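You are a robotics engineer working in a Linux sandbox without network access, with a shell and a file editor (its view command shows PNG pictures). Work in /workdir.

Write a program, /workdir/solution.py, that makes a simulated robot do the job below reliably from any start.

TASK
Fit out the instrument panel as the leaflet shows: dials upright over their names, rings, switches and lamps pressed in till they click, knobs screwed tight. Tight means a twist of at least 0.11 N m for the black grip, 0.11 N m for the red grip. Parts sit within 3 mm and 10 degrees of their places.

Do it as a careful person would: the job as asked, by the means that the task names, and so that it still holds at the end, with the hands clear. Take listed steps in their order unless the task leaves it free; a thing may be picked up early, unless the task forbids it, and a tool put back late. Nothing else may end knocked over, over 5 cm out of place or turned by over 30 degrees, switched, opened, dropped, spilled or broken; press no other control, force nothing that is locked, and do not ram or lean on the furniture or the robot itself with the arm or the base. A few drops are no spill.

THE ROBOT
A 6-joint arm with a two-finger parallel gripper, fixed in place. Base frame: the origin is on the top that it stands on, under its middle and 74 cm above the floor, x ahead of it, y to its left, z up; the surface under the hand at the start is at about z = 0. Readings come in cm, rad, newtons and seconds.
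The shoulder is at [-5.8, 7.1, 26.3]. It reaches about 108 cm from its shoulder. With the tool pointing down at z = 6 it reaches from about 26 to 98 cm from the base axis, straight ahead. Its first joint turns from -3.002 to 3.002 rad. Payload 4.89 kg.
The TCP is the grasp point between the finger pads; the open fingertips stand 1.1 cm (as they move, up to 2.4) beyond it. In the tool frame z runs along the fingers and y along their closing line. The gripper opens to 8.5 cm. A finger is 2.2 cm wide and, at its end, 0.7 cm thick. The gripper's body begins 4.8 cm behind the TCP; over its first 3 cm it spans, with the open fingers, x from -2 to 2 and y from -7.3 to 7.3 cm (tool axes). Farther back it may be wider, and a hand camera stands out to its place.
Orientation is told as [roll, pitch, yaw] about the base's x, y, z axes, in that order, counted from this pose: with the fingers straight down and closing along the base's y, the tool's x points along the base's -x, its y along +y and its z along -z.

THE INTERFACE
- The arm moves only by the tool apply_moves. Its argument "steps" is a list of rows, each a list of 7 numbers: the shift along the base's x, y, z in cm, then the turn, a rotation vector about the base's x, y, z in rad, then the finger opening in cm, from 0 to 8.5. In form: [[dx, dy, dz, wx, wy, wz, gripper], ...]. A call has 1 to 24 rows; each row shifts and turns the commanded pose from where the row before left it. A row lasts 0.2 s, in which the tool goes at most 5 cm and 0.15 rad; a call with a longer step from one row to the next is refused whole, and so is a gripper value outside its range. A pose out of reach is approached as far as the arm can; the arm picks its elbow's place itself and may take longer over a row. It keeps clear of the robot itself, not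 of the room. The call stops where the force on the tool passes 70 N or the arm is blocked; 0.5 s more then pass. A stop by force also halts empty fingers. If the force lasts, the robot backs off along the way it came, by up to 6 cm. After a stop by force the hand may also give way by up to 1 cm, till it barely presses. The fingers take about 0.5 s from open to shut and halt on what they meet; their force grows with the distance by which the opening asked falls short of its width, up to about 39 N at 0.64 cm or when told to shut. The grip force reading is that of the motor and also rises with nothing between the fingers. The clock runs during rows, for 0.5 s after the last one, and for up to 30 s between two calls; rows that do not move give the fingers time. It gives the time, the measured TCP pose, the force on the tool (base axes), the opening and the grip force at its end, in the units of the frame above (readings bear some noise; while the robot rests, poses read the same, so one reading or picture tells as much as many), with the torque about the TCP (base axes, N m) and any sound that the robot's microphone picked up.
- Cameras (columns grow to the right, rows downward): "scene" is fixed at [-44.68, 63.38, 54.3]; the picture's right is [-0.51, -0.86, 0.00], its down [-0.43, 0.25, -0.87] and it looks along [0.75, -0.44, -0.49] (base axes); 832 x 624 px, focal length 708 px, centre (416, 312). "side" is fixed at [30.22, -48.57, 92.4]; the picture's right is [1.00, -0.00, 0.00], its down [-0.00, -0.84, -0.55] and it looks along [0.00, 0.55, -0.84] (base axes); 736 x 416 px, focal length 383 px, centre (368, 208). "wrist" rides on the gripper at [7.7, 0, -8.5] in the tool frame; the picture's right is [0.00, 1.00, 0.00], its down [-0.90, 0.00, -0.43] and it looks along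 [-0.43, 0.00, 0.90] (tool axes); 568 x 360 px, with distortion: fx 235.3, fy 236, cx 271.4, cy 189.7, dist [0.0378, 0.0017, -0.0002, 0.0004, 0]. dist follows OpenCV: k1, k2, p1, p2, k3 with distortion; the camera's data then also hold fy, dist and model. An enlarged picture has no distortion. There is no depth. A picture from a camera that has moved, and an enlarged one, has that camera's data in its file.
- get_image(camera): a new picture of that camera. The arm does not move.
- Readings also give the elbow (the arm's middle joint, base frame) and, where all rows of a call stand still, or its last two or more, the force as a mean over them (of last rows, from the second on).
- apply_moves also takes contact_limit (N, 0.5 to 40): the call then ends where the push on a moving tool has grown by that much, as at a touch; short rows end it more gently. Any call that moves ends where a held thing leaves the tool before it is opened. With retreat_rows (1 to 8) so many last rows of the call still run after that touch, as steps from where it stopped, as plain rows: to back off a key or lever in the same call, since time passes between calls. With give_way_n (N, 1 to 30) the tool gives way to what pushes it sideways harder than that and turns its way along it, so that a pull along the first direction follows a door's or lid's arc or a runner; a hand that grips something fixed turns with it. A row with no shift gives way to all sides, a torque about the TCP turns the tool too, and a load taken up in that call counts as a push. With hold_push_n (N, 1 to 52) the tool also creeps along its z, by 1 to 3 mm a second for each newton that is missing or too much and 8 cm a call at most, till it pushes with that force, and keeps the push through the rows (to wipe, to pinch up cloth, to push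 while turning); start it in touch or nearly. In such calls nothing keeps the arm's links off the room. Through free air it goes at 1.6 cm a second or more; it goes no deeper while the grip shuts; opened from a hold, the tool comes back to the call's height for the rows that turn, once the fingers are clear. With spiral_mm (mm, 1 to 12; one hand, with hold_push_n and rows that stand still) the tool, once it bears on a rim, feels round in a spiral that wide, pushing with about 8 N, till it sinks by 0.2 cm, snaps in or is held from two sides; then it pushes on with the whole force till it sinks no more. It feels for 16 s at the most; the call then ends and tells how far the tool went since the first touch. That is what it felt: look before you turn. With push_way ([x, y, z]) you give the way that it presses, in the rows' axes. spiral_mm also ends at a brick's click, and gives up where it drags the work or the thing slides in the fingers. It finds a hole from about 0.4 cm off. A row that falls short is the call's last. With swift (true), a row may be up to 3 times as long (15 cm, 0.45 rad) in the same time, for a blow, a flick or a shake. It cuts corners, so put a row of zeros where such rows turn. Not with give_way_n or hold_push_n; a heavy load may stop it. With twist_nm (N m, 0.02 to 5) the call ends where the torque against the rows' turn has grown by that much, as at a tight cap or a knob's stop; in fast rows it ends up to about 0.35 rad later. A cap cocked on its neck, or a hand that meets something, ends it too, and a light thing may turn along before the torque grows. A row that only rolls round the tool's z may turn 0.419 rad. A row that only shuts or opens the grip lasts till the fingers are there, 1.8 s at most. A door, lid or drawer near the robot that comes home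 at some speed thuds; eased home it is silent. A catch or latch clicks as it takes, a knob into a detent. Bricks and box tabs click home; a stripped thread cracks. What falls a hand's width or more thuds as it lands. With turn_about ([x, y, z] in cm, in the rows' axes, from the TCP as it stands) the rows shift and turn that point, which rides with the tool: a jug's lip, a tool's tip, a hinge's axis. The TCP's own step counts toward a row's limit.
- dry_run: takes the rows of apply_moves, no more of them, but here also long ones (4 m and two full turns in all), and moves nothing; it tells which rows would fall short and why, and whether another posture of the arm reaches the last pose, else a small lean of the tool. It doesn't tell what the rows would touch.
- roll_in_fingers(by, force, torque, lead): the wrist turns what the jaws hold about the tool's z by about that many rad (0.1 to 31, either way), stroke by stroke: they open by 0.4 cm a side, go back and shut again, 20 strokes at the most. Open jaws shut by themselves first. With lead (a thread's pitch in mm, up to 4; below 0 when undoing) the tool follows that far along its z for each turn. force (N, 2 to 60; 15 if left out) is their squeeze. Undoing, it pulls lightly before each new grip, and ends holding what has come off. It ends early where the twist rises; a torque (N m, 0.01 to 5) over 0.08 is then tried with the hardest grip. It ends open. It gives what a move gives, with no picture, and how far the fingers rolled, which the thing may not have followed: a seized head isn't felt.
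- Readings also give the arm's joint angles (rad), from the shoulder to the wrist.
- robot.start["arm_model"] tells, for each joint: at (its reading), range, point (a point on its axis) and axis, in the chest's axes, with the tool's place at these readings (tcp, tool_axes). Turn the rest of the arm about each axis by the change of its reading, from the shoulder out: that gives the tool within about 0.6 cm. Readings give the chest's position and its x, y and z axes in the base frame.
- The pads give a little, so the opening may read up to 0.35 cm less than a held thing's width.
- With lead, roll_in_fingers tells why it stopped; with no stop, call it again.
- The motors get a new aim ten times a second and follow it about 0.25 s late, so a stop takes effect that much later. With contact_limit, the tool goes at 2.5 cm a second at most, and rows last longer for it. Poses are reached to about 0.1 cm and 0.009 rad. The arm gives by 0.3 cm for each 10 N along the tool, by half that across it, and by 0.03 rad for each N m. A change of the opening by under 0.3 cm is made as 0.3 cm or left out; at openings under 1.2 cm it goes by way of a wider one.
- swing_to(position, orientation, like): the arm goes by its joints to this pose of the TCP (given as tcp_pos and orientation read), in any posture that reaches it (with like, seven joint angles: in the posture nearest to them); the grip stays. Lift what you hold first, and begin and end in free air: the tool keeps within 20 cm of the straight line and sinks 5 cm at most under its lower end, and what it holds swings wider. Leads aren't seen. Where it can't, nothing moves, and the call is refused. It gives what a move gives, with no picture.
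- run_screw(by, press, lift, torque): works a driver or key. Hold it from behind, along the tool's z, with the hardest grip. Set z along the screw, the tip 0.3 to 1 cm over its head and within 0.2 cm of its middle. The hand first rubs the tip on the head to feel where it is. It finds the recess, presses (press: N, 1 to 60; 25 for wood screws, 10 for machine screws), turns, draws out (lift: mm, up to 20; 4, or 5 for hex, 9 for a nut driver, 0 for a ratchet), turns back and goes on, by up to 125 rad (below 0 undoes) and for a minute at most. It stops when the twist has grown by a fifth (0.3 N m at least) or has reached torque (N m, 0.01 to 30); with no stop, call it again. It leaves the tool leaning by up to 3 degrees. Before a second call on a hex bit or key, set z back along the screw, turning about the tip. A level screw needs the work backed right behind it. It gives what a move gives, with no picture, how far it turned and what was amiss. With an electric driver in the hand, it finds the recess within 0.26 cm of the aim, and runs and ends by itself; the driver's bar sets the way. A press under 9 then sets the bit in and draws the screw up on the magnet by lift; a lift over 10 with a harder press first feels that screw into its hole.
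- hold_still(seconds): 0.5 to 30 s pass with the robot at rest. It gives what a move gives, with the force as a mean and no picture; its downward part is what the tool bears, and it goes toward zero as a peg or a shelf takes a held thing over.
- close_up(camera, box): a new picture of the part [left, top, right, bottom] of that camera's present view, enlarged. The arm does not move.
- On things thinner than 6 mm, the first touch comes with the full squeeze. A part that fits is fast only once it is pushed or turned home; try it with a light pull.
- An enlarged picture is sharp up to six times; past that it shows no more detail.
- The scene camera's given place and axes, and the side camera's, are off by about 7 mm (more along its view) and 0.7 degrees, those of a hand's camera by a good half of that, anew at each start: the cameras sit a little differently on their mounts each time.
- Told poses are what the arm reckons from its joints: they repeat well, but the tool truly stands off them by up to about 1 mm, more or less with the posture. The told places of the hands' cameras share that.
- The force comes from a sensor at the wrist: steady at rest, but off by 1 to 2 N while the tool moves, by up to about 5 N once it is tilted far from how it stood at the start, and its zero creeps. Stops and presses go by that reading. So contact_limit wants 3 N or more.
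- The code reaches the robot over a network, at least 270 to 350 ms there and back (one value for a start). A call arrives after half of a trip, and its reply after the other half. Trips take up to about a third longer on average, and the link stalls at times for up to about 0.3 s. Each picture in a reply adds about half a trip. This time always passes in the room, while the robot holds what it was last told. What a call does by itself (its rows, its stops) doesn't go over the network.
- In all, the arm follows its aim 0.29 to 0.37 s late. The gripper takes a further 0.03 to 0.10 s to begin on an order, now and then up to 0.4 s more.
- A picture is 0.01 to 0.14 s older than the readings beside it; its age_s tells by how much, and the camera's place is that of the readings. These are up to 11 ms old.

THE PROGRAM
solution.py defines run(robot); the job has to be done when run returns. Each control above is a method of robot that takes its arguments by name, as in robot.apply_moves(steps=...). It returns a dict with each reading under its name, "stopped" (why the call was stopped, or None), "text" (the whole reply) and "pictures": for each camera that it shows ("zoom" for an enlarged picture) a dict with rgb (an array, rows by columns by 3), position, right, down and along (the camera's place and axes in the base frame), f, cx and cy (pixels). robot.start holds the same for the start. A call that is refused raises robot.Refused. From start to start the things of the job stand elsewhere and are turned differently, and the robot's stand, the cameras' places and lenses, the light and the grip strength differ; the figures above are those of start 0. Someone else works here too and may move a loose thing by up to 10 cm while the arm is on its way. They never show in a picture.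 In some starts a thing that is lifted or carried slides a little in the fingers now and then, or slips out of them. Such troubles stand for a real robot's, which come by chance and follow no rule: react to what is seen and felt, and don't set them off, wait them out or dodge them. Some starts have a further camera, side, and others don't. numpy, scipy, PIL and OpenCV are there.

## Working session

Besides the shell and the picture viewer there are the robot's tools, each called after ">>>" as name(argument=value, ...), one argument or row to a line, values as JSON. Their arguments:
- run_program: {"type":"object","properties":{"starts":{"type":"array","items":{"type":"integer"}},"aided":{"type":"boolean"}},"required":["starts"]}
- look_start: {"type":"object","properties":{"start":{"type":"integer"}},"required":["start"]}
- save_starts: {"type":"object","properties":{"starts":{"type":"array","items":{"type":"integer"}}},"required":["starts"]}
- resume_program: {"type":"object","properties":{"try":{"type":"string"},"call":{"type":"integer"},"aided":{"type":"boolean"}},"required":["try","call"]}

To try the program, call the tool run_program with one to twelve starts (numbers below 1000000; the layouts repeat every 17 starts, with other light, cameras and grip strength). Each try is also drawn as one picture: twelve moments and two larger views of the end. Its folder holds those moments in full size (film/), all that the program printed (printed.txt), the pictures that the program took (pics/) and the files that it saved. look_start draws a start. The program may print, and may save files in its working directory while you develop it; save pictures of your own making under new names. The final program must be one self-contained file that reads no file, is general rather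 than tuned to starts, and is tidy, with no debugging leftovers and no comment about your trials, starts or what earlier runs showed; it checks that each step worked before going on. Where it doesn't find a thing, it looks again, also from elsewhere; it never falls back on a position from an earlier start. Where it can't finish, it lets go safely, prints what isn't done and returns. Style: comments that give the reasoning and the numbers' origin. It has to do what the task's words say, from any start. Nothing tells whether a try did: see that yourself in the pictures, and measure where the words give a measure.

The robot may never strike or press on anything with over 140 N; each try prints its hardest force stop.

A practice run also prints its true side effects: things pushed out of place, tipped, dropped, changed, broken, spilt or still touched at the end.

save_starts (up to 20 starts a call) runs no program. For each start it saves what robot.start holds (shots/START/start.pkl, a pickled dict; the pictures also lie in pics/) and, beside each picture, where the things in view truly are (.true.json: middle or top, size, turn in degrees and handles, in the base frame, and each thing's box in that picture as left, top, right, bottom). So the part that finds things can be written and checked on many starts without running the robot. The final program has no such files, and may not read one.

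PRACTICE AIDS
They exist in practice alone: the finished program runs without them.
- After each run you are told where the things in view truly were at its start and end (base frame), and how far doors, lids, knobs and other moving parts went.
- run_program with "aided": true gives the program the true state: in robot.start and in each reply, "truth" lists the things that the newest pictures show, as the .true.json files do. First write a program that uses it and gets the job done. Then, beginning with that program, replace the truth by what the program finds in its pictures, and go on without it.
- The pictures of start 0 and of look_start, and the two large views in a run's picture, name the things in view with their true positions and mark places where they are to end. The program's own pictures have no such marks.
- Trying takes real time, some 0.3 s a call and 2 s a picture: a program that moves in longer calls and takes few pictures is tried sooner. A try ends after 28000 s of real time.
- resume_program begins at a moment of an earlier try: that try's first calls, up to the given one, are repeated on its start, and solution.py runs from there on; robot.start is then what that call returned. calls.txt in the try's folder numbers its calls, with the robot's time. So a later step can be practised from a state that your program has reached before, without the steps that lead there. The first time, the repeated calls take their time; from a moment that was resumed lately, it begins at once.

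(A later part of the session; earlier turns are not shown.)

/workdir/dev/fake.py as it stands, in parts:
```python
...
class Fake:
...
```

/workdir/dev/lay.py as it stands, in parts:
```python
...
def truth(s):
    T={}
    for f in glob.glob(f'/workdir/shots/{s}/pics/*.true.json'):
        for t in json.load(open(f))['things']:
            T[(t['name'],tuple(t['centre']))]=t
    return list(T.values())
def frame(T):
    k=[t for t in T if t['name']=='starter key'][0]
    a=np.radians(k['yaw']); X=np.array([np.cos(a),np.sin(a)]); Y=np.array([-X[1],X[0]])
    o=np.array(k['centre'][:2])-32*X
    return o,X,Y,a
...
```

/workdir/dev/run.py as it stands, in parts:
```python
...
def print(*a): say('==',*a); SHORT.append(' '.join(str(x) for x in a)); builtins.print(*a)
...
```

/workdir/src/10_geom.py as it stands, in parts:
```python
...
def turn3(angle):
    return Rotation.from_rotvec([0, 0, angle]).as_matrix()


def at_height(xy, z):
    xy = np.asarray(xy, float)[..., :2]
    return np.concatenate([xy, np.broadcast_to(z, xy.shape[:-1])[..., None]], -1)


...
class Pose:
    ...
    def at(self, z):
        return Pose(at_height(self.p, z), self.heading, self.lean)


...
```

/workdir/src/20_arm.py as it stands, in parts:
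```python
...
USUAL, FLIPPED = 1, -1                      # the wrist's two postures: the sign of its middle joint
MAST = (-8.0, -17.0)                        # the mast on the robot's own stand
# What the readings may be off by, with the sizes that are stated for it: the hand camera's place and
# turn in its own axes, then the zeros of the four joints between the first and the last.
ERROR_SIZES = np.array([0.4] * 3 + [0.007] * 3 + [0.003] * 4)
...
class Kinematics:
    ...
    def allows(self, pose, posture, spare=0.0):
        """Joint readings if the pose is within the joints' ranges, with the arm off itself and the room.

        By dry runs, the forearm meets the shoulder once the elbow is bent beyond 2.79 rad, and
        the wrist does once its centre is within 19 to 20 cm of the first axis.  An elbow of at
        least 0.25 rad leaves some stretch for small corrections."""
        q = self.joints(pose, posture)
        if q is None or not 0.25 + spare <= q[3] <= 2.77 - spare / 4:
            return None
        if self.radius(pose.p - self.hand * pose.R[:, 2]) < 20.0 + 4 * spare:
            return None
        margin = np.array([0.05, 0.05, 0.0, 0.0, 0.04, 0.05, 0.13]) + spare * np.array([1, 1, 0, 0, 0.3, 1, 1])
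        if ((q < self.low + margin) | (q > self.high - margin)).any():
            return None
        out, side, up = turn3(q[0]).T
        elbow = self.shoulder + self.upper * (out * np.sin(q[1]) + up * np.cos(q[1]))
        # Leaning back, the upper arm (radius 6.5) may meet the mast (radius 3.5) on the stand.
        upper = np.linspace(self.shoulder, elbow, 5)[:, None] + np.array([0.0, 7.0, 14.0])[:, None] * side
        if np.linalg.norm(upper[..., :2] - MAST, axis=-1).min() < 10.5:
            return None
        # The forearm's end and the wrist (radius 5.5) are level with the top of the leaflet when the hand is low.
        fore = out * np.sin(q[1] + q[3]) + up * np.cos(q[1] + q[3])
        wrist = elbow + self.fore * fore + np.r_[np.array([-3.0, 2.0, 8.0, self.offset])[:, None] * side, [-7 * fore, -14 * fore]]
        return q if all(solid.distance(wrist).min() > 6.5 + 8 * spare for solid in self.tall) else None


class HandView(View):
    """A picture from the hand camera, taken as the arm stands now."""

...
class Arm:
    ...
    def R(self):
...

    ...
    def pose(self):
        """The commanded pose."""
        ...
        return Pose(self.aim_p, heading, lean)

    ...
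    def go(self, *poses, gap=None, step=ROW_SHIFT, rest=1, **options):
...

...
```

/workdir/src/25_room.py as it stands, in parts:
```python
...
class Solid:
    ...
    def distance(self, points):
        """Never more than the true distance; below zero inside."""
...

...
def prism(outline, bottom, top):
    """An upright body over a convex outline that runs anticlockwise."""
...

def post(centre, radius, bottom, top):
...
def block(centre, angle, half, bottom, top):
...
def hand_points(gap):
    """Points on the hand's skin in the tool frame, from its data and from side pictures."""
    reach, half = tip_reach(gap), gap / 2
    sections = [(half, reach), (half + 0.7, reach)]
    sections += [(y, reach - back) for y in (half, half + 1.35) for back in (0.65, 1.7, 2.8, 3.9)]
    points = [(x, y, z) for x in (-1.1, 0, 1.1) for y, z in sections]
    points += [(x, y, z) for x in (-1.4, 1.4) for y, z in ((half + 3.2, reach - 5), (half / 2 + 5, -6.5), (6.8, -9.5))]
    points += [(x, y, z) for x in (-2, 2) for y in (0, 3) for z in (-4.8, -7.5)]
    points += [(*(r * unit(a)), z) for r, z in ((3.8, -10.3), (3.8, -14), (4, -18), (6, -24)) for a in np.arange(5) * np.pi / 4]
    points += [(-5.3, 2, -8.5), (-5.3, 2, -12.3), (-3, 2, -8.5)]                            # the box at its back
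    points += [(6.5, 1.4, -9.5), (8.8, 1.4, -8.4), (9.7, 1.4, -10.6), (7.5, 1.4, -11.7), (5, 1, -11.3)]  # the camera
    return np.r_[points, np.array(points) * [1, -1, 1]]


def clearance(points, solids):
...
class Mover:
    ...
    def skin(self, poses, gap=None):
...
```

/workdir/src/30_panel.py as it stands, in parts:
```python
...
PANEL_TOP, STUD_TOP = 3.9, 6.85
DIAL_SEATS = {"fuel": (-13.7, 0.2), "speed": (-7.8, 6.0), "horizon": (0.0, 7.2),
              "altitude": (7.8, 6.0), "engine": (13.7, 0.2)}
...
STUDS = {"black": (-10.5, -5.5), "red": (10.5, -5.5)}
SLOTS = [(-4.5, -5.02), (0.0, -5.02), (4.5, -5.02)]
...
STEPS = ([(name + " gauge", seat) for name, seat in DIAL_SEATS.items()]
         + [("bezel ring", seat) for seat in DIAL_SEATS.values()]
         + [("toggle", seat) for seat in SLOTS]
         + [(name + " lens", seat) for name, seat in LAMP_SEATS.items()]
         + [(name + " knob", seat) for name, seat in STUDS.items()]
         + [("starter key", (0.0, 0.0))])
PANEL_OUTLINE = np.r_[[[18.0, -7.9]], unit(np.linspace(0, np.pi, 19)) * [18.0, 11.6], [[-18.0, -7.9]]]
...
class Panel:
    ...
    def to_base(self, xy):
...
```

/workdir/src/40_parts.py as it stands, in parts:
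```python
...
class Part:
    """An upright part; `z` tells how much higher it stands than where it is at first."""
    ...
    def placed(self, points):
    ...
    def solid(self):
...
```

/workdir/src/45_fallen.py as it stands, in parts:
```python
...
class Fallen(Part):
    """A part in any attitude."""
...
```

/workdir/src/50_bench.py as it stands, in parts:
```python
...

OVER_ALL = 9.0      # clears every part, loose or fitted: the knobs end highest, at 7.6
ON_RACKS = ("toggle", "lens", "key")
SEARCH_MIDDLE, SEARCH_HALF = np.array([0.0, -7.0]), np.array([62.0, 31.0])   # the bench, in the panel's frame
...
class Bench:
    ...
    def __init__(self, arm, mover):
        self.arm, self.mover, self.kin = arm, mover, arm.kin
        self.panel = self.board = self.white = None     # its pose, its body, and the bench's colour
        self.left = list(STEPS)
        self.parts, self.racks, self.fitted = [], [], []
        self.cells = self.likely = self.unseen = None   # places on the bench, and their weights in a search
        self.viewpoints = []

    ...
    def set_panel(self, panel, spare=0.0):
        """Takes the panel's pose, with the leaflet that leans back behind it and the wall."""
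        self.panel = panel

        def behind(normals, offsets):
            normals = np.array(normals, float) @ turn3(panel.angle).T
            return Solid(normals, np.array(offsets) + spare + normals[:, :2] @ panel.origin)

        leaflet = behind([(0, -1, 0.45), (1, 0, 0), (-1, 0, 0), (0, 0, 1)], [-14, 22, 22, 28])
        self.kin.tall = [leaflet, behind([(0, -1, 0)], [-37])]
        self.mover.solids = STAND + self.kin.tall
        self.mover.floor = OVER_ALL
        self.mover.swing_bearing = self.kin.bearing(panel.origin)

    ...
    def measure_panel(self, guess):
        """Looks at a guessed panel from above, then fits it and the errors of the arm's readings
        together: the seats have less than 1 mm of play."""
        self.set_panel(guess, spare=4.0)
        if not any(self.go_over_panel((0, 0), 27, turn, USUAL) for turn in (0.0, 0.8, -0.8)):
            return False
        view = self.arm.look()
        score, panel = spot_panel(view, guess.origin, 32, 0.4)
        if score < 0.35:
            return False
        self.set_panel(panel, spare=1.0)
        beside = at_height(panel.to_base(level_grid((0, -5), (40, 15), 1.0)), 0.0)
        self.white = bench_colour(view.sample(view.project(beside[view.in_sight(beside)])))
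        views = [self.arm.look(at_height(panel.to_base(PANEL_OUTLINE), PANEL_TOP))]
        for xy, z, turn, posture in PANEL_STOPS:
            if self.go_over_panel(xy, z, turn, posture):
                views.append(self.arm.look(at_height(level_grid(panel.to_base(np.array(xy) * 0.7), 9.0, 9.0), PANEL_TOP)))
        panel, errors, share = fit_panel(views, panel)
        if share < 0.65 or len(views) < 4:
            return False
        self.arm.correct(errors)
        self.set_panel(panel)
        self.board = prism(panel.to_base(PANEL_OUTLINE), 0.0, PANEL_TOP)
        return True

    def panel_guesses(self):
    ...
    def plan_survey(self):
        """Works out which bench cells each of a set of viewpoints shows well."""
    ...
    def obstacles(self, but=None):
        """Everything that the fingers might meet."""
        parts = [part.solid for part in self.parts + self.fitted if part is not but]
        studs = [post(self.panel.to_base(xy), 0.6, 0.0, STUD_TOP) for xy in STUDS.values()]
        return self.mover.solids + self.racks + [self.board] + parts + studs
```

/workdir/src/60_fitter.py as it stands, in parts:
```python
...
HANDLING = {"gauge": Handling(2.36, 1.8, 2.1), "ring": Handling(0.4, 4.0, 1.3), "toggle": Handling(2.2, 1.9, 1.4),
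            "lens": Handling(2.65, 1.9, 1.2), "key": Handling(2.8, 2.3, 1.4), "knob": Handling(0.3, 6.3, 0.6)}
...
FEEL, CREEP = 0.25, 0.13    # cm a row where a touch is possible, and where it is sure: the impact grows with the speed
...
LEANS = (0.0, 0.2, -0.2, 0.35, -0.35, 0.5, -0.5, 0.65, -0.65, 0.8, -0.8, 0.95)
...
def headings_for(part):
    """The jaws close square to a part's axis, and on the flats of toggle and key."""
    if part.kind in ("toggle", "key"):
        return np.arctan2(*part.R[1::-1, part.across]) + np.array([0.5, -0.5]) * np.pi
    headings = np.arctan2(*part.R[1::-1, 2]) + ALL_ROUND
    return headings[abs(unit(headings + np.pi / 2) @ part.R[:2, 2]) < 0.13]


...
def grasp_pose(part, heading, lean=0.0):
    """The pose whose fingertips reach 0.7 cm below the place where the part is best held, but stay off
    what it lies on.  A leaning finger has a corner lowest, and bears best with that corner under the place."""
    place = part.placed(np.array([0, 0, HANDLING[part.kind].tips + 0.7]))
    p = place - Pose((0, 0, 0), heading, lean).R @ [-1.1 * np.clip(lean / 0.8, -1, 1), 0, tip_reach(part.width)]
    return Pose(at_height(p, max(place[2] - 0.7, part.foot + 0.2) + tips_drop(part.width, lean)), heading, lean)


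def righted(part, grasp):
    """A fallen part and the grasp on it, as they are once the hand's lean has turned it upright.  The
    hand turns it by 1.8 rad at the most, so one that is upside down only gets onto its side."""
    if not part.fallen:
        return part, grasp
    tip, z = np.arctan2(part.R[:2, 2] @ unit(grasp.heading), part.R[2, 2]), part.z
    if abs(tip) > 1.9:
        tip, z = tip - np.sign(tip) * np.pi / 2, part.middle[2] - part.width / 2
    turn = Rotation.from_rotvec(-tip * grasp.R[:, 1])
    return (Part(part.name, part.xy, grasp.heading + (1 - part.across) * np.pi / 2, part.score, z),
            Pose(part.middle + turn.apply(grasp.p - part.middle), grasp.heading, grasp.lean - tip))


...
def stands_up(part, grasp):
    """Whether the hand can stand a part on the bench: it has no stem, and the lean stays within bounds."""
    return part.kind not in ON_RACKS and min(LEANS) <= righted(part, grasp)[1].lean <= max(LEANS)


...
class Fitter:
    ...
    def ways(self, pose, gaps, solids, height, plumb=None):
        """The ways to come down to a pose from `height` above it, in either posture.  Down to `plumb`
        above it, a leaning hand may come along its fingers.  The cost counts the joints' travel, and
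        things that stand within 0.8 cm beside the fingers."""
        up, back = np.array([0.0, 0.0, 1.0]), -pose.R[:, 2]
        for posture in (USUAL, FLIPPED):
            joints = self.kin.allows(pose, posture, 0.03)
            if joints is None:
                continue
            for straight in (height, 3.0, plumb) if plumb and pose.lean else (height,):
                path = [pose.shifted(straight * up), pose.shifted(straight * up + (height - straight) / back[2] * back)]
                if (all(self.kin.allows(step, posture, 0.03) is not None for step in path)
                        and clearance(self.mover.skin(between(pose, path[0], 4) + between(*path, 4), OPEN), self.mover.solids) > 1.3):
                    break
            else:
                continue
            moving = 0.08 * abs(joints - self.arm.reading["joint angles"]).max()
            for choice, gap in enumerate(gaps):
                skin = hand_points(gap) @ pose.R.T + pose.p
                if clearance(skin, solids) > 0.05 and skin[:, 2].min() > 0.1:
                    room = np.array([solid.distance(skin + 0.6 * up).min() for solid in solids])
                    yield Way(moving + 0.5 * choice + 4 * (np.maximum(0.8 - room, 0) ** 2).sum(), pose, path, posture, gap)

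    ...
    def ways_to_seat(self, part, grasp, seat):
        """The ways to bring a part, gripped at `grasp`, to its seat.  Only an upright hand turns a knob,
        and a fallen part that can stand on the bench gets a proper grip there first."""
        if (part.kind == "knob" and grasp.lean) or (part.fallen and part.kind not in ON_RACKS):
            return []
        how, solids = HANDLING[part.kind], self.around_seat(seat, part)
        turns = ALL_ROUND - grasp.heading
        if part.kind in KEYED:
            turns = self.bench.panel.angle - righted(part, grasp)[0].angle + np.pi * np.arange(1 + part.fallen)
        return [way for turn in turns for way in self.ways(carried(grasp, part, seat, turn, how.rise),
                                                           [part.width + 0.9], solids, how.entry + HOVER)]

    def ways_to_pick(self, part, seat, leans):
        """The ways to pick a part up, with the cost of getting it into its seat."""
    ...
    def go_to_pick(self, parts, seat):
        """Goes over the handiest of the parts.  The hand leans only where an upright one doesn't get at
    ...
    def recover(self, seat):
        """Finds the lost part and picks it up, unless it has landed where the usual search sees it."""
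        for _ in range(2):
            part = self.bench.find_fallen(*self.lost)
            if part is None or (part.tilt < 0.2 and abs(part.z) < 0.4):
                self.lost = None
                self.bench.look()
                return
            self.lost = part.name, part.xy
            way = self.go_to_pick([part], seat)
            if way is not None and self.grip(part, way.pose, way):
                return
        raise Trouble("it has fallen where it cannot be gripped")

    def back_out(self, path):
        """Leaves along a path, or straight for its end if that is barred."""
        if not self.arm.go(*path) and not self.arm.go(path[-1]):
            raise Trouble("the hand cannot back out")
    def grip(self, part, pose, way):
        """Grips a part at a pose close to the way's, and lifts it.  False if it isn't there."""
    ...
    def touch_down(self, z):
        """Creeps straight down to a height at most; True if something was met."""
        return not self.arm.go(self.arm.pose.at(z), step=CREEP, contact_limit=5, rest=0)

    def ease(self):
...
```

```bash
cd /workdir; python3 - <<'E'
import re
def sub(f,a,b):
    s=open(f).read(); assert s.count(a)==1,(f,a,s.count(a)); open(f,'w').write(s.replace(a,b))
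sub('src/20_arm.py','''        # The forearm's end and the wrist (radius 5.5) are level with the top of the leaflet when the hand is low.
        fore = out * np.sin(q[1] + q[3]) + up * np.cos(q[1] + q[3])
        wrist = elbow + self.fore * fore + np.r_[np.array([-3.0, 2.0, 8.0, self.offset])[:, None] * side, [-7 * fore, -14 * fore]]
        return q if all(solid.distance(wrist).min() > 6.5 + 8 * spare for solid in self.tall) else None
''','''        # The forearm's end and the wrist (radius 5.5) are level with the top of the leaflet when the hand
        # is low, and with a hand that leans far they come down to the parts.
        fore = out * np.sin(q[1] + q[3]) + up * np.cos(q[1] + q[3])
        across = np.array([-3.0, 2.0, 8.0, self.offset])[:, None] * side
        wrist = elbow + self.fore * fore + np.r_[across, [-7 * fore, -14 * fore]]
        room = min([wrist[:, 2].min() - PARTS_TOP] + [solid.distance(wrist).min() for solid in self.tall])
        return q if room > 6.5 + 8 * spare else None
''')
sub('src/20_arm.py','''MAST = (-8.0, -17.0)                        # the mast on the robot's own stand
''','''MAST = (-8.0, -17.0)                        # the mast on the robot's own stand
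PARTS_TOP = 7.6                             # of all parts, loose or fitted, the knobs end highest
''')
sub('src/50_bench.py','''OVER_ALL = 9.0      # clears every part, loose or fitted: the knobs end highest, at 7.6
''','''OVER_ALL = PARTS_TOP + 1.4      # clears every part
''')
sub('src/25_room.py','''    points += [(-5.3, 2, -8.5), (-5.3, 2, -12.3), (-3, 2, -8.5)]                            # the box at its back
    points += [(6.5, 1.4, -9.5), (8.8, 1.4, -8.4), (9.7, 1.4, -10.6), (7.5, 1.4, -11.7), (5, 1, -11.3)]  # the camera
''','''    box = [(-5.3, -8.5), (-5.3, -10.4), (-5.3, -12.3), (-3, -8.5)]      # at its back
    camera = [(6.5, -9.5), (8.8, -8.4), (9.7, -10.6), (7.5, -11.7), (5, -11.3)]
    points += [(x, y, z) for outline, half in ((box, 2.0), (camera, 1.4)) for x, z in outline for y in (0, half)]
''')
sub('src/60_fitter.py','''                skin = hand_points(gap) @ pose.R.T + pose.p
                if clearance(skin, solids) > 0.05 and skin[:, 2].min() > 0.1:
''','''                skin = hand_points(gap) @ pose.R.T + pose.p
                body = skin[hand_points(gap)[:, 2] < -6]    # its points lie far enough apart to miss a stud
                if clearance(skin, solids) > 0.05 and skin[:, 2].min() > 0.1 and clearance(body, solids) > 1.0:
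''')
sub('src/60_fitter.py','''        """Creeps straight down to a height at most; True if something was met."""
        return not self.arm.go(self.arm.pose.at(z), step=CREEP, contact_limit=5, rest=0)
''','''        """Creeps straight down to a height at most; True if the tool met something.  A stop with the
        arm blocked elsewhere is no touch to push on from."""
        through = self.arm.go(self.arm.pose.at(z), step=CREEP, contact_limit=5, rest=0)
        return not through and "blocked" not in self.arm.reading["text"]
''')
E
cd dev; (python3 fake.py 0,1,2,3,4,5,6,7,8 > /tmp/fa1.txt) & (cd /workdir/dev; python3 fake.py 9,10,11,12,13,14,15,16 > /tmp/fb1.txt); wait; diff <(cat /tmp/fa0.txt /tmp/fb0.txt | cut -d' ' -f1,3-) <(cat /tmp/fa1.txt /tmp/fb1.txt| cut -d' ' -f1,3-) | cut -c1-330; grep -l blocked ../runs/*/trace.txt
```

```text
2c2
< 1 swings 5 t 602 g(0.2) sw gF(0.5) gF(0.1) gF(0.1) gF(0.2) rF(0.1) rF(0.1) rF(0.2) rF(0.2) rF~-0.35(3.5) tF~0.20(3.9) sw t~0.20(5.1) t~0.20(3.7) l(0.1) sw lF(0.5) kF(0.1) sw k(4.8) DOWN sw kF(0.5) kF(0.1)
---
> 1 swings 5 t 605 g(0.2) sw gF(0.5) gF(0.1) gF(0.1) gF(0.2) rF(0.1) rF(0.1) rF(0.2) rF~0.20(2.8) rF~-0.35(3.4) tF~0.20(3.9) sw t~0.20(5.1) t~0.20(3.7) l(0.1) sw lF(0.5) kF(0.1) sw k(4.8) DOWN sw kF(0.5) kF(0.1)
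5c5
< 4 swings 5 t 617 g(0.2) g(0.1) g(0.1) g(0.1) sw gF(0.5) rF(0.1) rF(0.1) rF(0.2) rF(0.1) rF~0.35(3.3) tF~0.20(4.1) sw t~0.20(5.1) t~0.20(3.7) l(0.1) sw lF(0.5) kF(0.1) sw k(4.8) DOWN sw kF(0.5) kF(0.1)
---
> 4 swings 5 t 623 g(0.2) g(0.1) g(0.1) g(0.1) sw gF(0.5) rF(0.1) rF(0.1) rF(0.2) rF~0.20(2.8) rF~0.35(3.3) tF~0.20(4.1) sw t~0.20(5.1) t~0.20(3.7) l(0.1) sw lF(0.5) kF(0.1) sw k(4.8) DOWN sw kF(0.5) kF(0.1)
7c7
< 6 swings 3 t 535 g(0.2) sw gF(0.5) gF(0.1) gF(0.1) gF(0.1) rF(0.1) rF(0.1) rF(0.2) sw r(0.6) r~0.65(5.4) t~0.20(3.9) t~0.35(5.1) t~0.35(4.1) sw lF(0.5) lF(0.1) kF(0.1) kF(0.1) kF(0.2)
---
> 6 swings 5 t 555 g(0.2) sw gF(0.5) gF(0.1) gF(0.1) gF(0.1) rF(0.1) rF(0.1) sw r(0.6) r~0.20(2.8) sw rF~0.50(4.5) sw t~0.20(4.4) t~0.35(5.1) t~0.35(4.1) sw lF(0.5) lF(0.1) kF(0.1) kF(0.1) kF(0.2)
11c11
< 10 swings 2 t 561 g(0.1) g(0.0) g(0.1) g~-0.20(2.9) g(0.1) r(0.1) r(0.1) r~0.20(2.8) r~0.20(2.8) sw rF(0.5) sw t(1.6) t(2.2) t~-0.35(4.2) l(0.1) l(0.1) k(0.1) k~-0.35(7.9) DOWN k(0.1) k(0.2)
---
> 10 swings 2 t 559 g(0.1) g(0.0) g(0.1) g~-0.20(2.9) g(0.1) r(0.1) r(0.1) r~0.20(2.8) r~0.20(2.8) sw rF(0.5) sw t(1.6) t(2.2) t~-0.35(4.2) l(0.1) l(0.1) k(0.1) k~-0.35(7.9) DOWN k(0.1) k(0.2)
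14c14
< 13 swings 5 t 617 g(0.2) g(0.1) g(0.1) g(0.1) sw gF(0.5) rF(0.1) rF(0.2) rF(0.2) rF(0.1) rF~-0.50(4.2) tF~0.20(4.0) sw t~0.20(5.1) t~0.20(3.7) l(0.1) sw lF(0.5) kF(0.1) sw k(4.8) DOWN sw kF(0.5) kF(0.1)
---
> 13 swings 5 t 617 g(0.2) g(0.1) g(0.1) g(0.1) sw gF(0.5) rF(0.1) rF(0.2) rF(0.2) rF(0.3) rF~-0.50(4.1) tF~0.20(4.0) sw t~0.20(5.1) t~0.20(3.7) l(0.1) sw lF(0.5) kF(0.1) sw k(4.8) DOWN sw kF(0.5) kF(0.1)
../runs/014_start1016/trace.txt
../runs/037_start0/trace.txt
```

```bash
cd /workdir; cat src/45_fallen.py; sed -n 1,110p src/40_parts.py; cat dev/exp13.py
```

```text
# --- A part that has fallen: it may lie any way up, on anything ------------------------------

# Circles on its top (+1) or underside (-1), as radius, height and side: they tell which way up it is.
CIRCLES = {"gauge": [(2.23, GAUGE_FACE, 1), (2.05, 0.0, -1)], "knob": [(0.3, 0.0, -1)],
           "ring": [(2.61, RING_TOP, 1), (2.24, RING_TOP, 1), (2.11, 1.28, 1), (2.45, 0.0, -1), (2.77, 0.0, -1)]}
# The score over which a fit in wide pictures is worth a close look, and over which that one counts.
# A ring needs more, since a bare dial passes for one with up to 0.45.
FALLEN_MAYBE, FALLEN_SURE, FALLEN_RING_SURE = 0.3, 0.42, 0.52
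# The stages of refining: poses kept, the spread of turns, the step of shifts, and the blur.
STAGES = [(24, 0.2, 0.15, 0.16), (10, 0.12, 0.1, 0.1), (5, 0.07, 0.06, 0.06), (3, 0.04, 0.03, 0.04), (1, 0.02, 0.02, 0.03)]


class Fallen(Part):
    """A part in any attitude."""
    fallen = True

    def __init__(self, name, middle, R, score=0.0):
        super().__init__(name, middle[:2], 0.0, score, middle[2] - MIDDLES[name.split()[-1]][2])
        self.R, self.tilt = R, np.arccos(np.clip(R[2, 2], -1, 1))
        if abs(R[2, self.across]) > abs(R[2, 1 - self.across]) + 0.3:
            self.across = 1 - self.across

    def edges(self, view, solids):
        """Pixels on its edges in a picture, their normals, and the number of the piece that each bounds.
        Pieces hide one another, and a stem may have sunk into one of the solids."""
        pieces = [(number, self.placed(piece)) for number, piece in enumerate(PIECES[self.kind])]
        found, outlines = [], []
        for number, piece in sorted(pieces, key=lambda entry: np.linalg.norm(entry[1].mean(0) - view.c)):
            if number and clearance(piece.mean(0), solids) < 0:
                continue
            uv, normals = outline(view, piece, 32)
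            shown = np.ones(len(uv), bool)
            for nearer, outwards in outlines:
                shown &= ((uv[:, None] - nearer) * outwards).sum(-1).max(1) > 0
            outlines.append((uv, normals))
            found.append((uv[shown], normals[shown], np.full(shown.sum(), number)))
        for radius, height, side in CIRCLES.get(self.kind, []):
            if side * self.R[:, 2] @ (view.c - self.middle) > 3:
                found.append((*outline(view, self.placed(turned([(radius, height)])), 16), np.full(16, -1)))
        return [np.concatenate(column) for column in zip(*found)]


def paints(name):
    """The plain colours of a part's pieces, by their numbers."""
    return {0: name, 2: "blue"} if name == "toggle" else {0: name} if name in COLOURED else {}


def likely_places(views, name, white, centre, half, count):
    """Where the views agree on a patch of one of the part's colours or, for dials and rings, on round
    edges.  Each place comes with the point of the part, counted from its middle, that would lie there."""
    kind, step, heights = name.split()[-1], 0.125, np.arange(0.5, 8.1, 0.5)
    grid, found = level_grid(centre, half, step), []

    def answer(view, z, paint):
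        image, shown = plan_view(view, centre, half, step, z, 0.12), view.in_sight(at_height(grid, z))
        if paint is None:
            return roundness(edge_field(image, step, 0.4) * shown[..., None], step, 2.0, 2.8)
        colour = np.clip(tint(paint, image / white), 0, 2) * shown
        return cv2.GaussianBlur(colour, (0, 0), 0.6 / step) - cv2.GaussianBlur(colour, (0, 0), 1.2 / step)

    for number, paint in (paints(name) or {0: None}).items() if views else ():
        answers = np.array([[answer(view, z, paint) for view in views] for z in heights], np.float32)
        layers = answers.mean(1) + answers.min(1)
        anchor = PIECES[kind][number].mean(0) - MIDDLES[kind] if number else np.zeros(3)
        found += [(at_height(grid[index], heights[layers[:, index[0], index[1]].argmax()]), anchor)
                  for index in summits(layers.max(0), 0.05, 8)[:count]]
    return found


class FallenFit:
    """Scores poses of a part by how well edges run where it would have them, and by its colours ending
    there.  It cannot reach into the `solids`, nor be one of the `known` parts."""

    def __init__(self, views, name, white, solids, known):
        self.views, self.name, self.white, self.solids = views, name, white, solids
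        self.kind = name.split()[-1]
        self.size = np.ptp(SHAPES[self.kind], axis=0).max()
        self.taken = [part.middle for part in known if part.kind == self.kind]

    def pictures(self, place, blur):
        """Per view: edge directions, tints, where the hand isn't, and how far from an edge to test a tint."""
        found = []
        for view in self.views:
            pixel = pixel_size(view, place)
            image = cv2.GaussianBlur(view.smooth, (0, 0), max(blur / pixel, 0.3))
            tints = {number: np.float32(tint(paint, image / self.white)) for number, paint in paints(self.name).items()}
            found.append((view, edge_field(image, pixel, 0.5), tints, np.float32(view.hand == 0), (1.5 * blur + 0.05) / pixel))
        return found

    def best_shift(self, middle, R, shifts, pictures):
        part, scores = Fallen(self.name, middle, R), 0.0
        near = [solid for solid in self.solids if solid.distance(middle) < self.size]
        for view, field, tints, free, width in pictures:
            uv, normals, numbers = part.edges(view, near)
            moves = (view.project(middle + shifts) - view.project(middle))[:, None]
            uv = uv + moves
            weights = sample(free, uv)
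            ways = unit(2 * np.arctan2(normals[:, 1], normals[:, 0]))
            evidence, total = ((sample(field, uv) * ways).sum(-1) * weights).sum(1), weights.sum(1)
            for number, colour in tints.items():
                own = numbers == number
                rim, out = uv[:, own], width * normals[own]
                core = view.project(part.placed(PIECES[self.kind][number].mean(0))) + moves
                inside = np.minimum(sample(colour, rim - out), sample(colour, (rim + core) / 2))
                evidence += (np.tanh(1.5 * (inside - sample(colour, rim + out))) * weights[:, own]).sum(1)
                total += weights[:, own].sum(1)
            scores += evidence / (total + 8) / len(pictures)    # a few points alone prove little
        corners = PIECES[self.kind][0]
        points = part.placed(np.r_[corners, corners * [0, 0, 1]] if self.kind == "toggle" else corners) + shifts[:, None]
        depth = -np.min([solid.distance(points).min(1) for solid in near] + [part.foot + shifts[:, 2]], axis=0)
        scores -= 0.5 * np.maximum(depth - 0.15, 0)
        for other in self.taken:
            scores -= np.linalg.norm(middle + shifts - other, axis=1) < 0.3 * self.size
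        return Fallen(self.name, middle + shifts[scores.argmax()], R, scores.max())

    def best(self, places):
        """The best pose near one of the places.  Attitudes all round are tried on blurred pictures; the
        best are refined by ever smaller random changes on ever sharper ones."""
        random, flat = np.random.default_rng(0), [np.eye(3), FINGERS_DOWN]
        cube = np.stack(np.meshgrid(*[np.arange(-2, 3)] * 3), -1).reshape(-1, 3)
        pictures = self.pictures(places[0][0], 0.04 * self.size + 0.08)
        attitudes = flat + list(Rotation.random(400 if self.kind in ("toggle", "key") else 150, random).as_matrix())
        parts = [self.best_shift(place - R @ anchor, R, cube * [0.08, 0.08, 0.18] * self.size, pictures)
                 for place, anchor in places for R in attitudes]
        for count, turn, shift, blur in STAGES:
            pictures = self.pictures(places[0][0], blur)
            if count == 3 and self.kind in CIRCLES:
                # Round parts mostly come to rest flat, where their many circles mislead the refining.
                shifts = at_height(level_grid((0, 0), 1.2, 0.08).reshape(-1, 2), 0.0)
                parts += [self.best_shift(at_height(place, z) + MIDDLES[self.kind], R, shifts, pictures)
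                          for place, _ in places for z in (0.0, PANEL_TOP) for R in flat]
            parts = sorted(parts, key=lambda part: -part.score)[:count]
            for index, part in enumerate(parts):
                part = self.best_shift(part.middle, part.R, cube * shift, pictures)
                for change in Rotation.from_rotvec(random.normal(0, turn, (16, 3))).as_matrix():
                    trial = self.best_shift(part.middle, change @ part.R, cube * shift, pictures)
                    part = trial if trial.score > part.score else part
                parts[index] = part
        # Heights are the least sure: what is nearly on the bench or on the panel is taken to rest there.
        part = parts[0]
        drop = min(part.foot, part.foot - PANEL_TOP, key=abs)
        return Fallen(self.name, part.middle - [0, 0, drop * (abs(drop) < 0.4)], part.R, part.score)


# ---------------------------------------------------------------------------------------------
# The parts, and how to find them in a picture
# ---------------------------------------------------------------------------------------------

def turned(profile):
    """Points on a body of revolution, from (radius, height) pairs."""
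    return np.concatenate([at_height(r * unit(np.arange(24) * np.pi / 12), z) for r, z in profile])


def slab(profile, half_y):
    """Corners of an upright plate, from (half width along x, height) pairs."""
    return np.array([(sx * x, sy * half_y, z) for x, z in profile for sx in (-1, 1) for sy in (-1, 1)])


# The parts' shapes where they stand at first, measured from pictures; heights from the bench.
# Toggles, lenses and the key stand in racks 2 cm high, with their stems sunk in them.
GAUGE_FACE, RING_TOP, RACK_TOP = 3.27, 1.4, 2.0
SHAPES = {
    "gauge": turned([(2.05, 0.0), (2.4, 2.1), (2.4, 3.4)]),
    "ring": turned([(2.77, 0.0), (2.77, 1.2), (2.59, RING_TOP)]),
    "toggle": slab([(0.85, RACK_TOP), (0.85, 2.9)], 1.2),
    "lens": turned([(0.87, 2.3), (0.87, 2.9), (0.8, 3.23), (0.62, 3.51), (0.33, 3.7)]),
    "key": slab([(0.5, RACK_TOP), (1.2, 2.7), (1.2, 3.9), (0.5, 4.6)], 0.3),
    "knob": turned([(1.3, 0.0), (1.3, 1.3), (1.05, 1.65), (0.55, 1.87)]),
}
# The whole parts, as convex pieces: first the one that is gripped, then collar, lever and stem.
PIECES = {kind: [shape] for kind, shape in SHAPES.items()}
PIECES["gauge"] = [turned([(2.4, 2.1), (2.4, 3.4)]), turned([(2.05, 0.0), (2.05, 2.1)])]
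PIECES["toggle"] += [turned([(0.2, 2.9), (0.2, 4.6)]), slab([(0.6, 0.6), (0.6, RACK_TOP)], 0.9)]
PIECES["lens"] += [turned([(0.95, RACK_TOP), (0.95, 2.3)]), turned([(0.6, 0.8), (0.6, RACK_TOP)])]
PIECES["key"] += [slab([(0.1, 0.6), (0.35, 1.0), (0.35, RACK_TOP)], 0.1)]
MIDDLES = {kind: np.array([0.0, 0.0, (shape[:, 2].min() + shape[:, 2].max()) / 2]) for kind, shape in SHAPES.items()}
GAUGES = [name + " gauge" for name in DIAL_SEATS]
COLOURED = ["toggle", "red lens", "green lens", "red knob", "black knob", "starter key"]
# The score over which a fit counts: about half way between those of the parts and of their look-alikes.
SURE = {"gauge": 0.64, "ring": 0.23, "toggle": 0.5, "lens": 0.6, "key": 0.6, "knob": 0.66}


class Part:
    """An upright part; `z` tells how much higher it stands than where it is at first."""
    fallen = False

    def __init__(self, name, xy, angle=0.0, score=0.0, z=0.0):
        self.name, self.xy, self.angle, self.score = name, np.array(xy, float), float(angle), float(score)
        self.kind, self.z = name.split()[-1], z
        self.middle, self.R = at_height(self.xy, z) + MIDDLES[self.kind], turn3(self.angle)
        self.across = int(self.kind == "key")       # its own axis along which the jaws close, unless it is round

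    def placed(self, points):
        return (points - MIDDLES[self.kind]) @ self.R.T + self.middle

    @property
    def points(self):
        return self.placed(SHAPES[self.kind])

    @cached_property
    def body(self):
        return self.placed(np.concatenate(PIECES[self.kind]))

    @property
    def foot(self):
        return self.body[:, 2].min()

    @property
    def radius(self):
        return np.linalg.norm(self.body[:, :2] - self.xy, axis=1).max()

    @property
    def width(self):
        return np.ptp(SHAPES[self.kind][:, self.across])

    @property
    def solid(self):
        return post(self.xy, self.radius, 0.0, self.body[:, 2].max())


def summits(score, floor, apart):
    """Indices of the local maxima over `floor`, highest first."""
    top = cv2.dilate(score, np.ones((2 * apart + 1,) * 2, np.uint8))
    found = np.argwhere((score >= top) & (score > floor))
    return [tuple(index) for index in found[np.argsort(-score[tuple(found.T)])]]


# --- Dials: their faces are matched against drawings, in polar coordinates -------------------

FACE_RADII, FACE_ANGLES = np.arange(0.2, 2.36, 0.1), np.arange(120) * np.pi / 60
FACE_POINTS = FACE_RADII[:, None, None] * unit(FACE_ANGLES)
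FACE_BLUR = 0.11


def draw_face(name):
    """A dial's face at 50 px a cm, upright, y growing with the rows; sizes measured from pictures."""
    black, white = (30, 30, 30), (215, 212, 200)
    image = np.full((261, 261, 3), black, np.uint8)

    def fill(points, colour):
        cv2.fillPoly(image, [np.round((np.array(points) * 50 + 130) * 16).astype(np.int32)], colour, cv2.LINE_AA, 4)

    def band(inner, outer, first, last, colour):
        around = unit(np.radians(90 - np.linspace(first, last, 60)))    # degrees clockwise from up
        fill(np.r_[inner * around, outer * around[::-1]], colour)

    def bar(half, y, thick, colour):
        fill([(-half, y - thick / 2), (half, y - thick / 2), (half, y + thick / 2), (-half, y + thick / 2)], colour)

    ink, needle = white, None
    if name == "horizon":
        band(0, 2.23, -90, 90, (65, 135, 195))

# drops injected into the real flow
DROP=[None]; RNG=np.random.default_rng(0)
def drop_on(arm,route):
    rows=arm.rows_through(route); k=int(np.clip(DROP[0][1]*len(rows),0,len(rows)-1)); w=arm.width+0.6; g=arm.gap
    rows=[list(r) for r in rows[:k+2]]+arm.still(2)
    for r in rows[k:]: r[6]=w
    arm.rows(rows); arm.jaws(g); DROP[0]=None; note('  DROP at',arm.p.round(1))
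_follow=Mover.follow
def follow(self,route,gap=None):
    if DROP[0] is not None and DROP[0][0]=='carry' and len(self.load) and route is not None and sys._getframe(1).f_code.co_name=='reach':
        drop_on(self.arm,route); raise Trouble('dropped')
    return _follow(self,route,gap)
Mover.follow=follow
_bo=Fitter.back_out
def back_out(s,path):
    if DROP[0] is not None and DROP[0][0]=='lift' and s.held is not None: drop_on(s.arm,path)
    return _bo(s,path)
Fitter.back_out=back_out
def work(s):
    global RNG
    seed=int(abs(s.bench.panel.origin[0]*1000)); RNG=np.random.default_rng(seed)
    troubles=[]; done=set()
    while s.bench.left:
        name,seat=step=s.bench.left[0]
        if step not in done:
            done.add(step); DROP[0]=(RNG.choice(['carry','carry','lift']),RNG.uniform(0.1,1.0)) if 'truth' in s.arm.robot.start and RNG.random()<PROB[name.split()[-1]] else None
        try:
            s.fit(name,s.bench.panel.to_base(seat)); s.bench.left.pop(0)
        except Trouble:
            troubles.append(step)
            if s.held is not None:
                with suppress(Trouble): s.put_away()
            if troubles.count(step)>=3:
                note('  GAVE UP',name); s.bench.left.pop(0); s.astray=s.lost=None; s.tried=[]
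                if s.held is not None: s.let_go(s.arm.width+1)
Fitter.work=work
PROB=dict(gauge=0.15,ring=0.35,toggle=0.5,lens=0.6,knob=0.7,key=0.8)
```

```bash
cd /workdir; python3 - <<'E'
import re
def sub(f,a,b):
    s=open(f).read(); assert s.count(a)==1,(f,a,s.count(a)); open(f,'w').write(s.replace(a,b))
sub('src/60_fitter.py','''                body = skin[hand_points(gap)[:, 2] < -6]    # its points lie far enough apart to miss a stud
                if clearance(skin, solids) > 0.05 and skin[:, 2].min() > 0.1 and clearance(body, solids) > 1.0:
''','''                body = skin[hand_points(gap)[:, 2] < -6]    # its points lie far enough apart to miss a stud
                if clearance(skin, solids) > 0.05 and skin[:, 2].min() > 0.1 and clearance(body, self.bench.studs) > 1:
''')
sub('src/50_bench.py','''        studs = [post(self.panel.to_base(xy), 0.6, 0.0, STUD_TOP) for xy in STUDS.values()]
        return self.mover.solids + self.racks + [self.board] + parts + studs
''','''        return self.mover.solids + self.racks + [self.board] + self.studs + parts
''')
sub('src/50_bench.py','''        self.board = prism(panel.to_base(PANEL_OUTLINE), 0.0, PANEL_TOP)
        return True
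''','''        return True
''')
sub('src/50_bench.py','''        self.panel = panel

        def behind''','''        self.panel = panel
        self.board = prism(panel.to_base(PANEL_OUTLINE), 0.0, PANEL_TOP)
        self.studs = [post(panel.to_base(xy), 0.6, 0.0, STUD_TOP) for xy in STUDS.values()]

        def behind''')
sub('src/50_bench.py','''        self.panel = self.board = self.white = None     # its pose, its body, and the bench's colour
        self.left = list(STEPS)
        self.parts, self.racks, self.fitted = [], [], []
''','''        self.panel = self.board = self.white = None     # its pose, its body, and the bench's colour
        self.left = list(STEPS)
        self.studs, self.racks, self.parts, self.fitted = [], [], [], []
''')
E
cd dev; (python3 fake.py 0,1,2,3,4,5,6,7,8 > /tmp/fa1.txt) & (cd /workdir/dev; python3 fake.py 9,10,11,12,13,14,15,16 > /tmp/fb1.txt); wait; diff <(cat /tmp/fa0.txt /tmp/fb0.txt | cut -d' ' -f1,3-) <(cat /tmp/fa1.txt /tmp/fb1.txt| cut -d' ' -f1,3-) | cut -c1-330; cd ..; grep -n "GAVE UP" -B12 runs/037_start*/short.txt | cut -c1-190 | grep -i "gave up\|fallen\|DROP" | head -60
```

```text
7c7
< 6 swings 3 t 535 g(0.2) sw gF(0.5) gF(0.1) gF(0.1) gF(0.1) rF(0.1) rF(0.1) rF(0.2) sw r(0.6) r~0.65(5.4) t~0.20(3.9) t~0.35(5.1) t~0.35(4.1) sw lF(0.5) lF(0.1) kF(0.1) kF(0.1) kF(0.2)
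---
> 6 swings 5 t 562 g(0.2) sw gF(0.5) gF(0.1) gF(0.1) gF(0.1) rF(0.1) rF(0.1) rF(0.2) sw r(0.6) sw rF~0.50(4.5) sw t~0.20(4.4) t~0.35(5.1) t~0.35(4.1) sw lF(0.5) lF(0.1) kF(0.1) kF(0.1) kF(0.2)
runs/037_start0/short.txt-92-  fallen toggle 69 3 10 [ 1.2 32.2  0.9] tilt 82 score 0.57 true ([1.1, 32.1, 0.9], 78)
runs/037_start0/short.txt-93-  fallen toggle 72 3 5 [ 1.2 32.2  0.9] tilt 82 score 0.65 true ([1.1, 32.1, 0.9], 78)
runs/037_start0/short.txt:101:  GAVE UP toggle
runs/037_start0/short.txt-129-  fallen green lens 98 3 3 [57.1  1.1  0.8] tilt 98 score 0.57 true ([57.2, 0.3, 0.9], 95)
runs/037_start0/short.txt-130-  fallen green lens 101 3 1 [57.1  1.1  0.8] tilt 99 score 0.52 true ([57.2, 0.3, 0.9], 95)
runs/037_start0/short.txt-131-  fallen green lens 104 3 3 [57.1  1.1  0.8] tilt 98 score 0.59 true ([57.2, 0.3, 0.9], 95)
runs/037_start0/short.txt-132-  !! recover it has fallen where it cannot be gripped
runs/037_start0/short.txt-133-  !! fit it has fallen where it cannot be gripped
runs/037_start0/short.txt-135-  fallen green lens 107 3 1 [57.1  1.1  0.8] tilt 99 score 0.52 true ([57.2, 0.3, 0.9], 95)
runs/037_start0/short.txt-136-  fallen green lens 110 3 3 [57.1  1.1  0.9] tilt 97 score 0.58 true ([57.2, 0.3, 0.9], 95)
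runs/037_start0/short.txt-137-  fallen green lens 113 3 1 [57.   1.1  0.8] tilt 98 score 0.52 true ([57.2, 0.3, 0.9], 95)
runs/037_start0/short.txt-138-  fallen green lens 116 3 3 [57.1  1.1  0.9] tilt 97 score 0.56 true ([57.2, 0.3, 0.9], 95)
runs/037_start0/short.txt-139-  !! recover it has fallen where it cannot be gripped
runs/037_start0/short.txt-140-  !! fit it has fallen where it cannot be gripped
runs/037_start0/short.txt:141:  GAVE UP green lens
runs/037_start0/short.txt-155-  fallen black knob 134 3 12 [36.7 17.2  5.3] tilt 84 score 0.31 true []
runs/037_start0/short.txt-156-  fallen black knob 137 3 3 [36.6 16.9  5.2] tilt 89 score 0.44 true []
runs/037_start0/short.txt-157-  !! recover it has fallen where it cannot be gripped
runs/037_start0/short.txt-158-  !! fit it has fallen where it cannot be gripped
runs/037_start0/short.txt-160-  fallen black knob 140 3 12 [37.3 18.   5.2] tilt 130 score 0.23 true []
runs/037_start0/short.txt-161-  fallen black knob 143 3 12 [36.7 17.1  5.2] tilt 88 score 0.34 true []
runs/037_start0/short.txt-162-  fallen black knob 146 3 3 [36.6 16.9  5.2] tilt 90 score 0.46 true []
runs/037_start0/short.txt-163-  fallen black knob 149 3 12 [36.7 17.2  5.3] tilt 81 score 0.30 true []
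runs/037_start0/short.txt-164-  fallen black knob 152 3 3 [36.6 16.9  5.2] tilt 90 score 0.44 true []
runs/037_start0/short.txt-165-  !! recover it has fallen where it cannot be gripped
runs/037_start0/short.txt-166-  !! fit it has fallen where it cannot be gripped
runs/037_start0/short.txt:167:  GAVE UP black knob
runs/037_start10/short.txt-139-  fallen black knob 159 3 11 [31.7 50.3  9.7] tilt 87 score 0.18 true []
runs/037_start10/short.txt-140-  fallen black knob 162 3 12 [45.9 35.6  3.1] tilt 75 score 0.24 true []
runs/037_start10/short.txt-141-  fallen black knob 165 3 11 [33.9 36.2  6.2] tilt 2 score 0.19 true []
runs/037_start10/short.txt-142-  fallen black knob 168 3 12 [39.8 58.1  6.4] tilt 9 score 0.24 true []
runs/037_start10/short.txt-143-  fallen black knob 171 3 12 [30.8 62.4  8.3] tilt 134 score 0.27 true []
runs/037_start10/short.txt-144-  fallen black knob 174 3 6 [21.  45.   5.8] tilt 142 score 0.23 true []
runs/037_start10/short.txt-145-  fallen black knob 177 3 6 [23.  39.1  4. ] tilt 142 score 0.26 true []
runs/037_start10/short.txt-146-  fallen black knob 180 3 12 [47.2 28.5  2.4] tilt 67 score 0.32 true []
runs/037_start10/short.txt-147-  fallen black knob 183 3 3 [47.4 29.3  9.2] tilt 138 score 0.20 true []
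runs/037_start10/short.txt-148-  fallen black knob 180 3 11 [40.5 25.6  9.2] tilt 110 score 0.18 true []
runs/037_start10/short.txt:151:  GAVE UP black knob
runs/037_start3/short.txt-79-  fallen toggle 68 3 5 [ 66.2 -25.1   4.8] tilt 90 score 0.48 true ([66.2, -25.1, 4.9], 90)
runs/037_start3/short.txt-80-  fallen toggle 71 3 18 [ 66.2 -25.1   4.8] tilt 92 score 0.43 true ([66.2, -25.1, 4.9], 90)
runs/037_start3/short.txt-81-  fallen toggle 74 3 5 [ 66.2 -25.1   4.8] tilt 89 score 0.49 true ([66.2, -25.1, 4.9], 90)
runs/037_start3/short.txt-82-  !! recover it has fallen where it cannot be gripped
runs/037_start3/short.txt-83-  !! fit it has fallen where it cannot be gripped
runs/037_start3/short.txt-85-  fallen toggle 77 3 18 [ 66.2 -25.1   4.8] tilt 88 score 0.42 true ([66.2, -25.1, 4.9], 90)
runs/037_start3/short.txt-86-  fallen toggle 80 3 5 [ 66.2 -25.1   4.8] tilt 91 score 0.48 true ([66.2, -25.1, 4.9], 90)
runs/037_start3/short.txt-87-  fallen toggle 83 3 19 [ 66.2 -25.1   4.8] tilt 92 score 0.43 true ([66.2, -25.1, 4.9], 90)
runs/037_start3/short.txt-88-  fallen toggle 86 3 5 [ 66.1 -25.1   4.8] tilt 92 score 0.48 true ([66.2, -25.1, 4.9], 90)
runs/037_start3/short.txt-89-  !! recover it has fallen where it cannot be gripped
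runs/037_start3/short.txt-90-  !! fit it has fallen where it cannot be gripped
runs/037_start3/short.txt:91:  GAVE UP toggle
runs/037_start3/short.txt-168-  fallen starter key 137 3 3 [ 30.5 -36.7   1.2] tilt 88 score 0.66 true ([30.5, -35.9, 1.2], 90)
runs/037_start3/short.txt-169-  fallen starter key 140 3 12 [ 30.5 -36.7   1.2] tilt 88 score 0.60 true ([30.5, -35.9, 1.2], 90)
runs/037_start3/short.txt-170-  fallen starter key 143 3 3 [ 30.5 -36.7   1.2] tilt 87 score 0.65 true ([30.5, -35.9, 1.2], 90)
runs/037_start3/short.txt-171-  !! recover it has fallen where it cannot be gripped
runs/037_start3/short.txt-172-  !! fit it has fallen where it cannot be gripped
runs/037_start3/short.txt-174-  fallen starter key 146 3 12 [ 30.5 -36.7   1.2] tilt 88 score 0.60 true ([30.5, -35.9, 1.2], 90)
runs/037_start3/short.txt-175-  fallen starter key 149 3 3 [ 30.5 -36.7   1.2] tilt 88 score 0.66 true ([30.5, -35.9, 1.2], 90)
runs/037_start3/short.txt-176-  fallen starter key 152 3 12 [ 30.5 -36.7   1.2] tilt 88 score 0.60 true ([30.5, -35.9, 1.2], 90)
runs/037_start3/short.txt-177-  fallen starter key 155 3 3 [ 30.5 -36.7   1.2] tilt 88 score 0.66 true ([30.5, -35.9, 1.2], 90)
runs/037_start3/short.txt-178-  !! recover it has fallen where it cannot be gripped
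```

```bash
cd /workdir; python3 - <<'E'
def sub(f,a,b):
    s=open(f).read(); assert s.count(a)==1,(f,a,s.count(a)); open(f,'w').write(s.replace(a,b))
sub('src/40_parts.py','''    fallen = False

''','''    fallen = endwise = False

''')
sub('src/45_fallen.py','''def paints(name):
''','''class Endwise(Fallen):
    """A part on its side, to be taken by its ends, `aside` from its axis and `above` it.  That grip only
    serves to move it away from something that is in the fingers' way."""
    endwise = True

    def __init__(self, part, aside, above):
        super().__init__(part.name, part.middle, part.R, part.score)
        self.across, self.axes = 2, turn3(np.arctan2(*part.R[1::-1, 2]))
        self.ends = np.sort((self.body - self.middle) @ self.axes[:, 0])[[0, -1]]
        self.hold = self.middle + self.axes @ [self.ends.mean(), aside, above]

    @property
    def width(self):
        return np.ptp(self.ends)


def paints(name):
''')
sub('src/60_fitter.py','''    if part.kind in ("toggle", "key"):
        return np.arctan2''','''    if part.kind in ("toggle", "key") or part.endwise:
        return np.arctan2''')
sub('src/60_fitter.py','''    place = part.placed(np.array([0, 0, HANDLING[part.kind].tips + 0.7]))
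''','''    place = part.hold if part.endwise else part.placed(np.array([0, 0, HANDLING[part.kind].tips + 0.7]))
''')
sub('src/60_fitter.py','''    if not part.fallen:
        return part, grasp
''','''    if not part.fallen or part.endwise:
        return part, grasp
''')
sub('src/60_fitter.py','''    return part.kind not in ON_RACKS and min(LEANS) <= righted(part, grasp)[1].lean <= max(LEANS)
''','''    return part.kind not in ON_RACKS and not part.endwise and min(LEANS) <= righted(part, grasp)[1].lean <= max(LEANS)
''')
sub('src/60_fitter.py','''        if (part.kind == "knob" and grasp.lean) or (part.fallen and part.kind not in ON_RACKS):
''','''        if (part.kind == "knob" and grasp.lean) or (part.fallen and part.kind not in ON_RACKS) or part.endwise:
''')
sub('src/60_fitter.py','''            way = self.go_to_pick([part], seat)
            if way is not None and self.grip(part, way.pose, way):
                return
''','''            way = self.go_to_pick([part], seat)
            if way is None and abs(part.R[2, 2]) < 0.35:
                # The ends stay within the fingers' width (2.2 cm); from higher up these pass over fitted rings.
                offsets = (0.0, 0.0), (0.6, 0.0), (-0.6, 0.0), (0.0, 1.25)
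                way = self.go_to_pick([Endwise(part, *offset) for offset in offsets], seat)
            if way is not None and self.grip(way.part, way.pose, way):
                return
''')
E
cat > dev/wedge.py <<'E'
from fake import *
def setup(n):
    R=Fake(n); F=Fitter(R); B=F.bench; T=truth(n); o,X,Y,a=frame(T); P=Panel(o-10*Y,a)
    F.arm.go(F.arm.pose.at(38)); B.set_panel(P); B.plan_survey()
    B.racks=[block(P.to_base((x,10)),a,(6.8,1.55),0,2) for x in (-32,32)]
    B.fitted=[Part('bezel ring',P.to_base(s),a,1,4.2) for s in DIAL_SEATS.values()]+[Part('toggle',P.to_base(s),a,1,1.9) for s in SLOTS[:1]]
    return F,B,P,a
rng=np.random.default_rng(int(sys.argv[1]))
import collections; C=collections.Counter()
for n in (0,3,10,14):
    F,B,P,a=setup(n)
    for name in ('toggle','red lens','black knob','starter key'):
        k=0
        while k<8:
            on=k%2
            R=turn3(rng.uniform(0,6.3))@Rotation.from_rotvec([0,np.pi/2,0]).as_matrix()@turn3(rng.integers(4)*np.pi/2)
            xy=P.to_base((rng.uniform(-15,15),rng.uniform(-7,9))) if on else P.to_base((rng.choice([-32,32])+rng.uniform(-8,8),10+rng.uniform(-4,4)))
            p=Fallen(name,at_height(xy,10),R,1); p=Fallen(name,p.middle-[0,0,p.foot-(PANEL_TOP if on else 0)-0.02],R,1)
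            d=clearance(p.body,[s for s in B.obstacles() if s is not B.board])
            if not -0.05<d<0.5: continue
            k+=1; seat=P.to_base(dict(STEPS)[name])
            u=any(True for w in F.ways_to_pick(p,seat,LEANS))
            e=u or any(True for o in ((0,0),(.6,0),(-.6,0),(0,1.25)) for w in F.ways_to_pick(Endwise(p,*o),seat,LEANS))
            C[name,on,'n']+=1; C[name,on,'u']+=u; C[name,on,'e']+=e
for name in ('toggle','red lens','black knob','starter key'):
    print(name,[('panel' if on else 'rack',[C[name,on,x] for x in 'nue']) for on in (0,1)])
E
cd dev; time python3 wedge.py 1
```

```text
toggle [('rack', [16, 6, 15]), ('panel', [16, 7, 14])]
red lens [('rack', [16, 5, 10]), ('panel', [16, 4, 10])]
black knob [('rack', [16, 4, 15]), ('panel', [16, 7, 16])]
starter key [('rack', [16, 2, 13]), ('panel', [16, 6, 14])]
real	0m27.695s
user	0m27.315s
sys	0m0.101s
```

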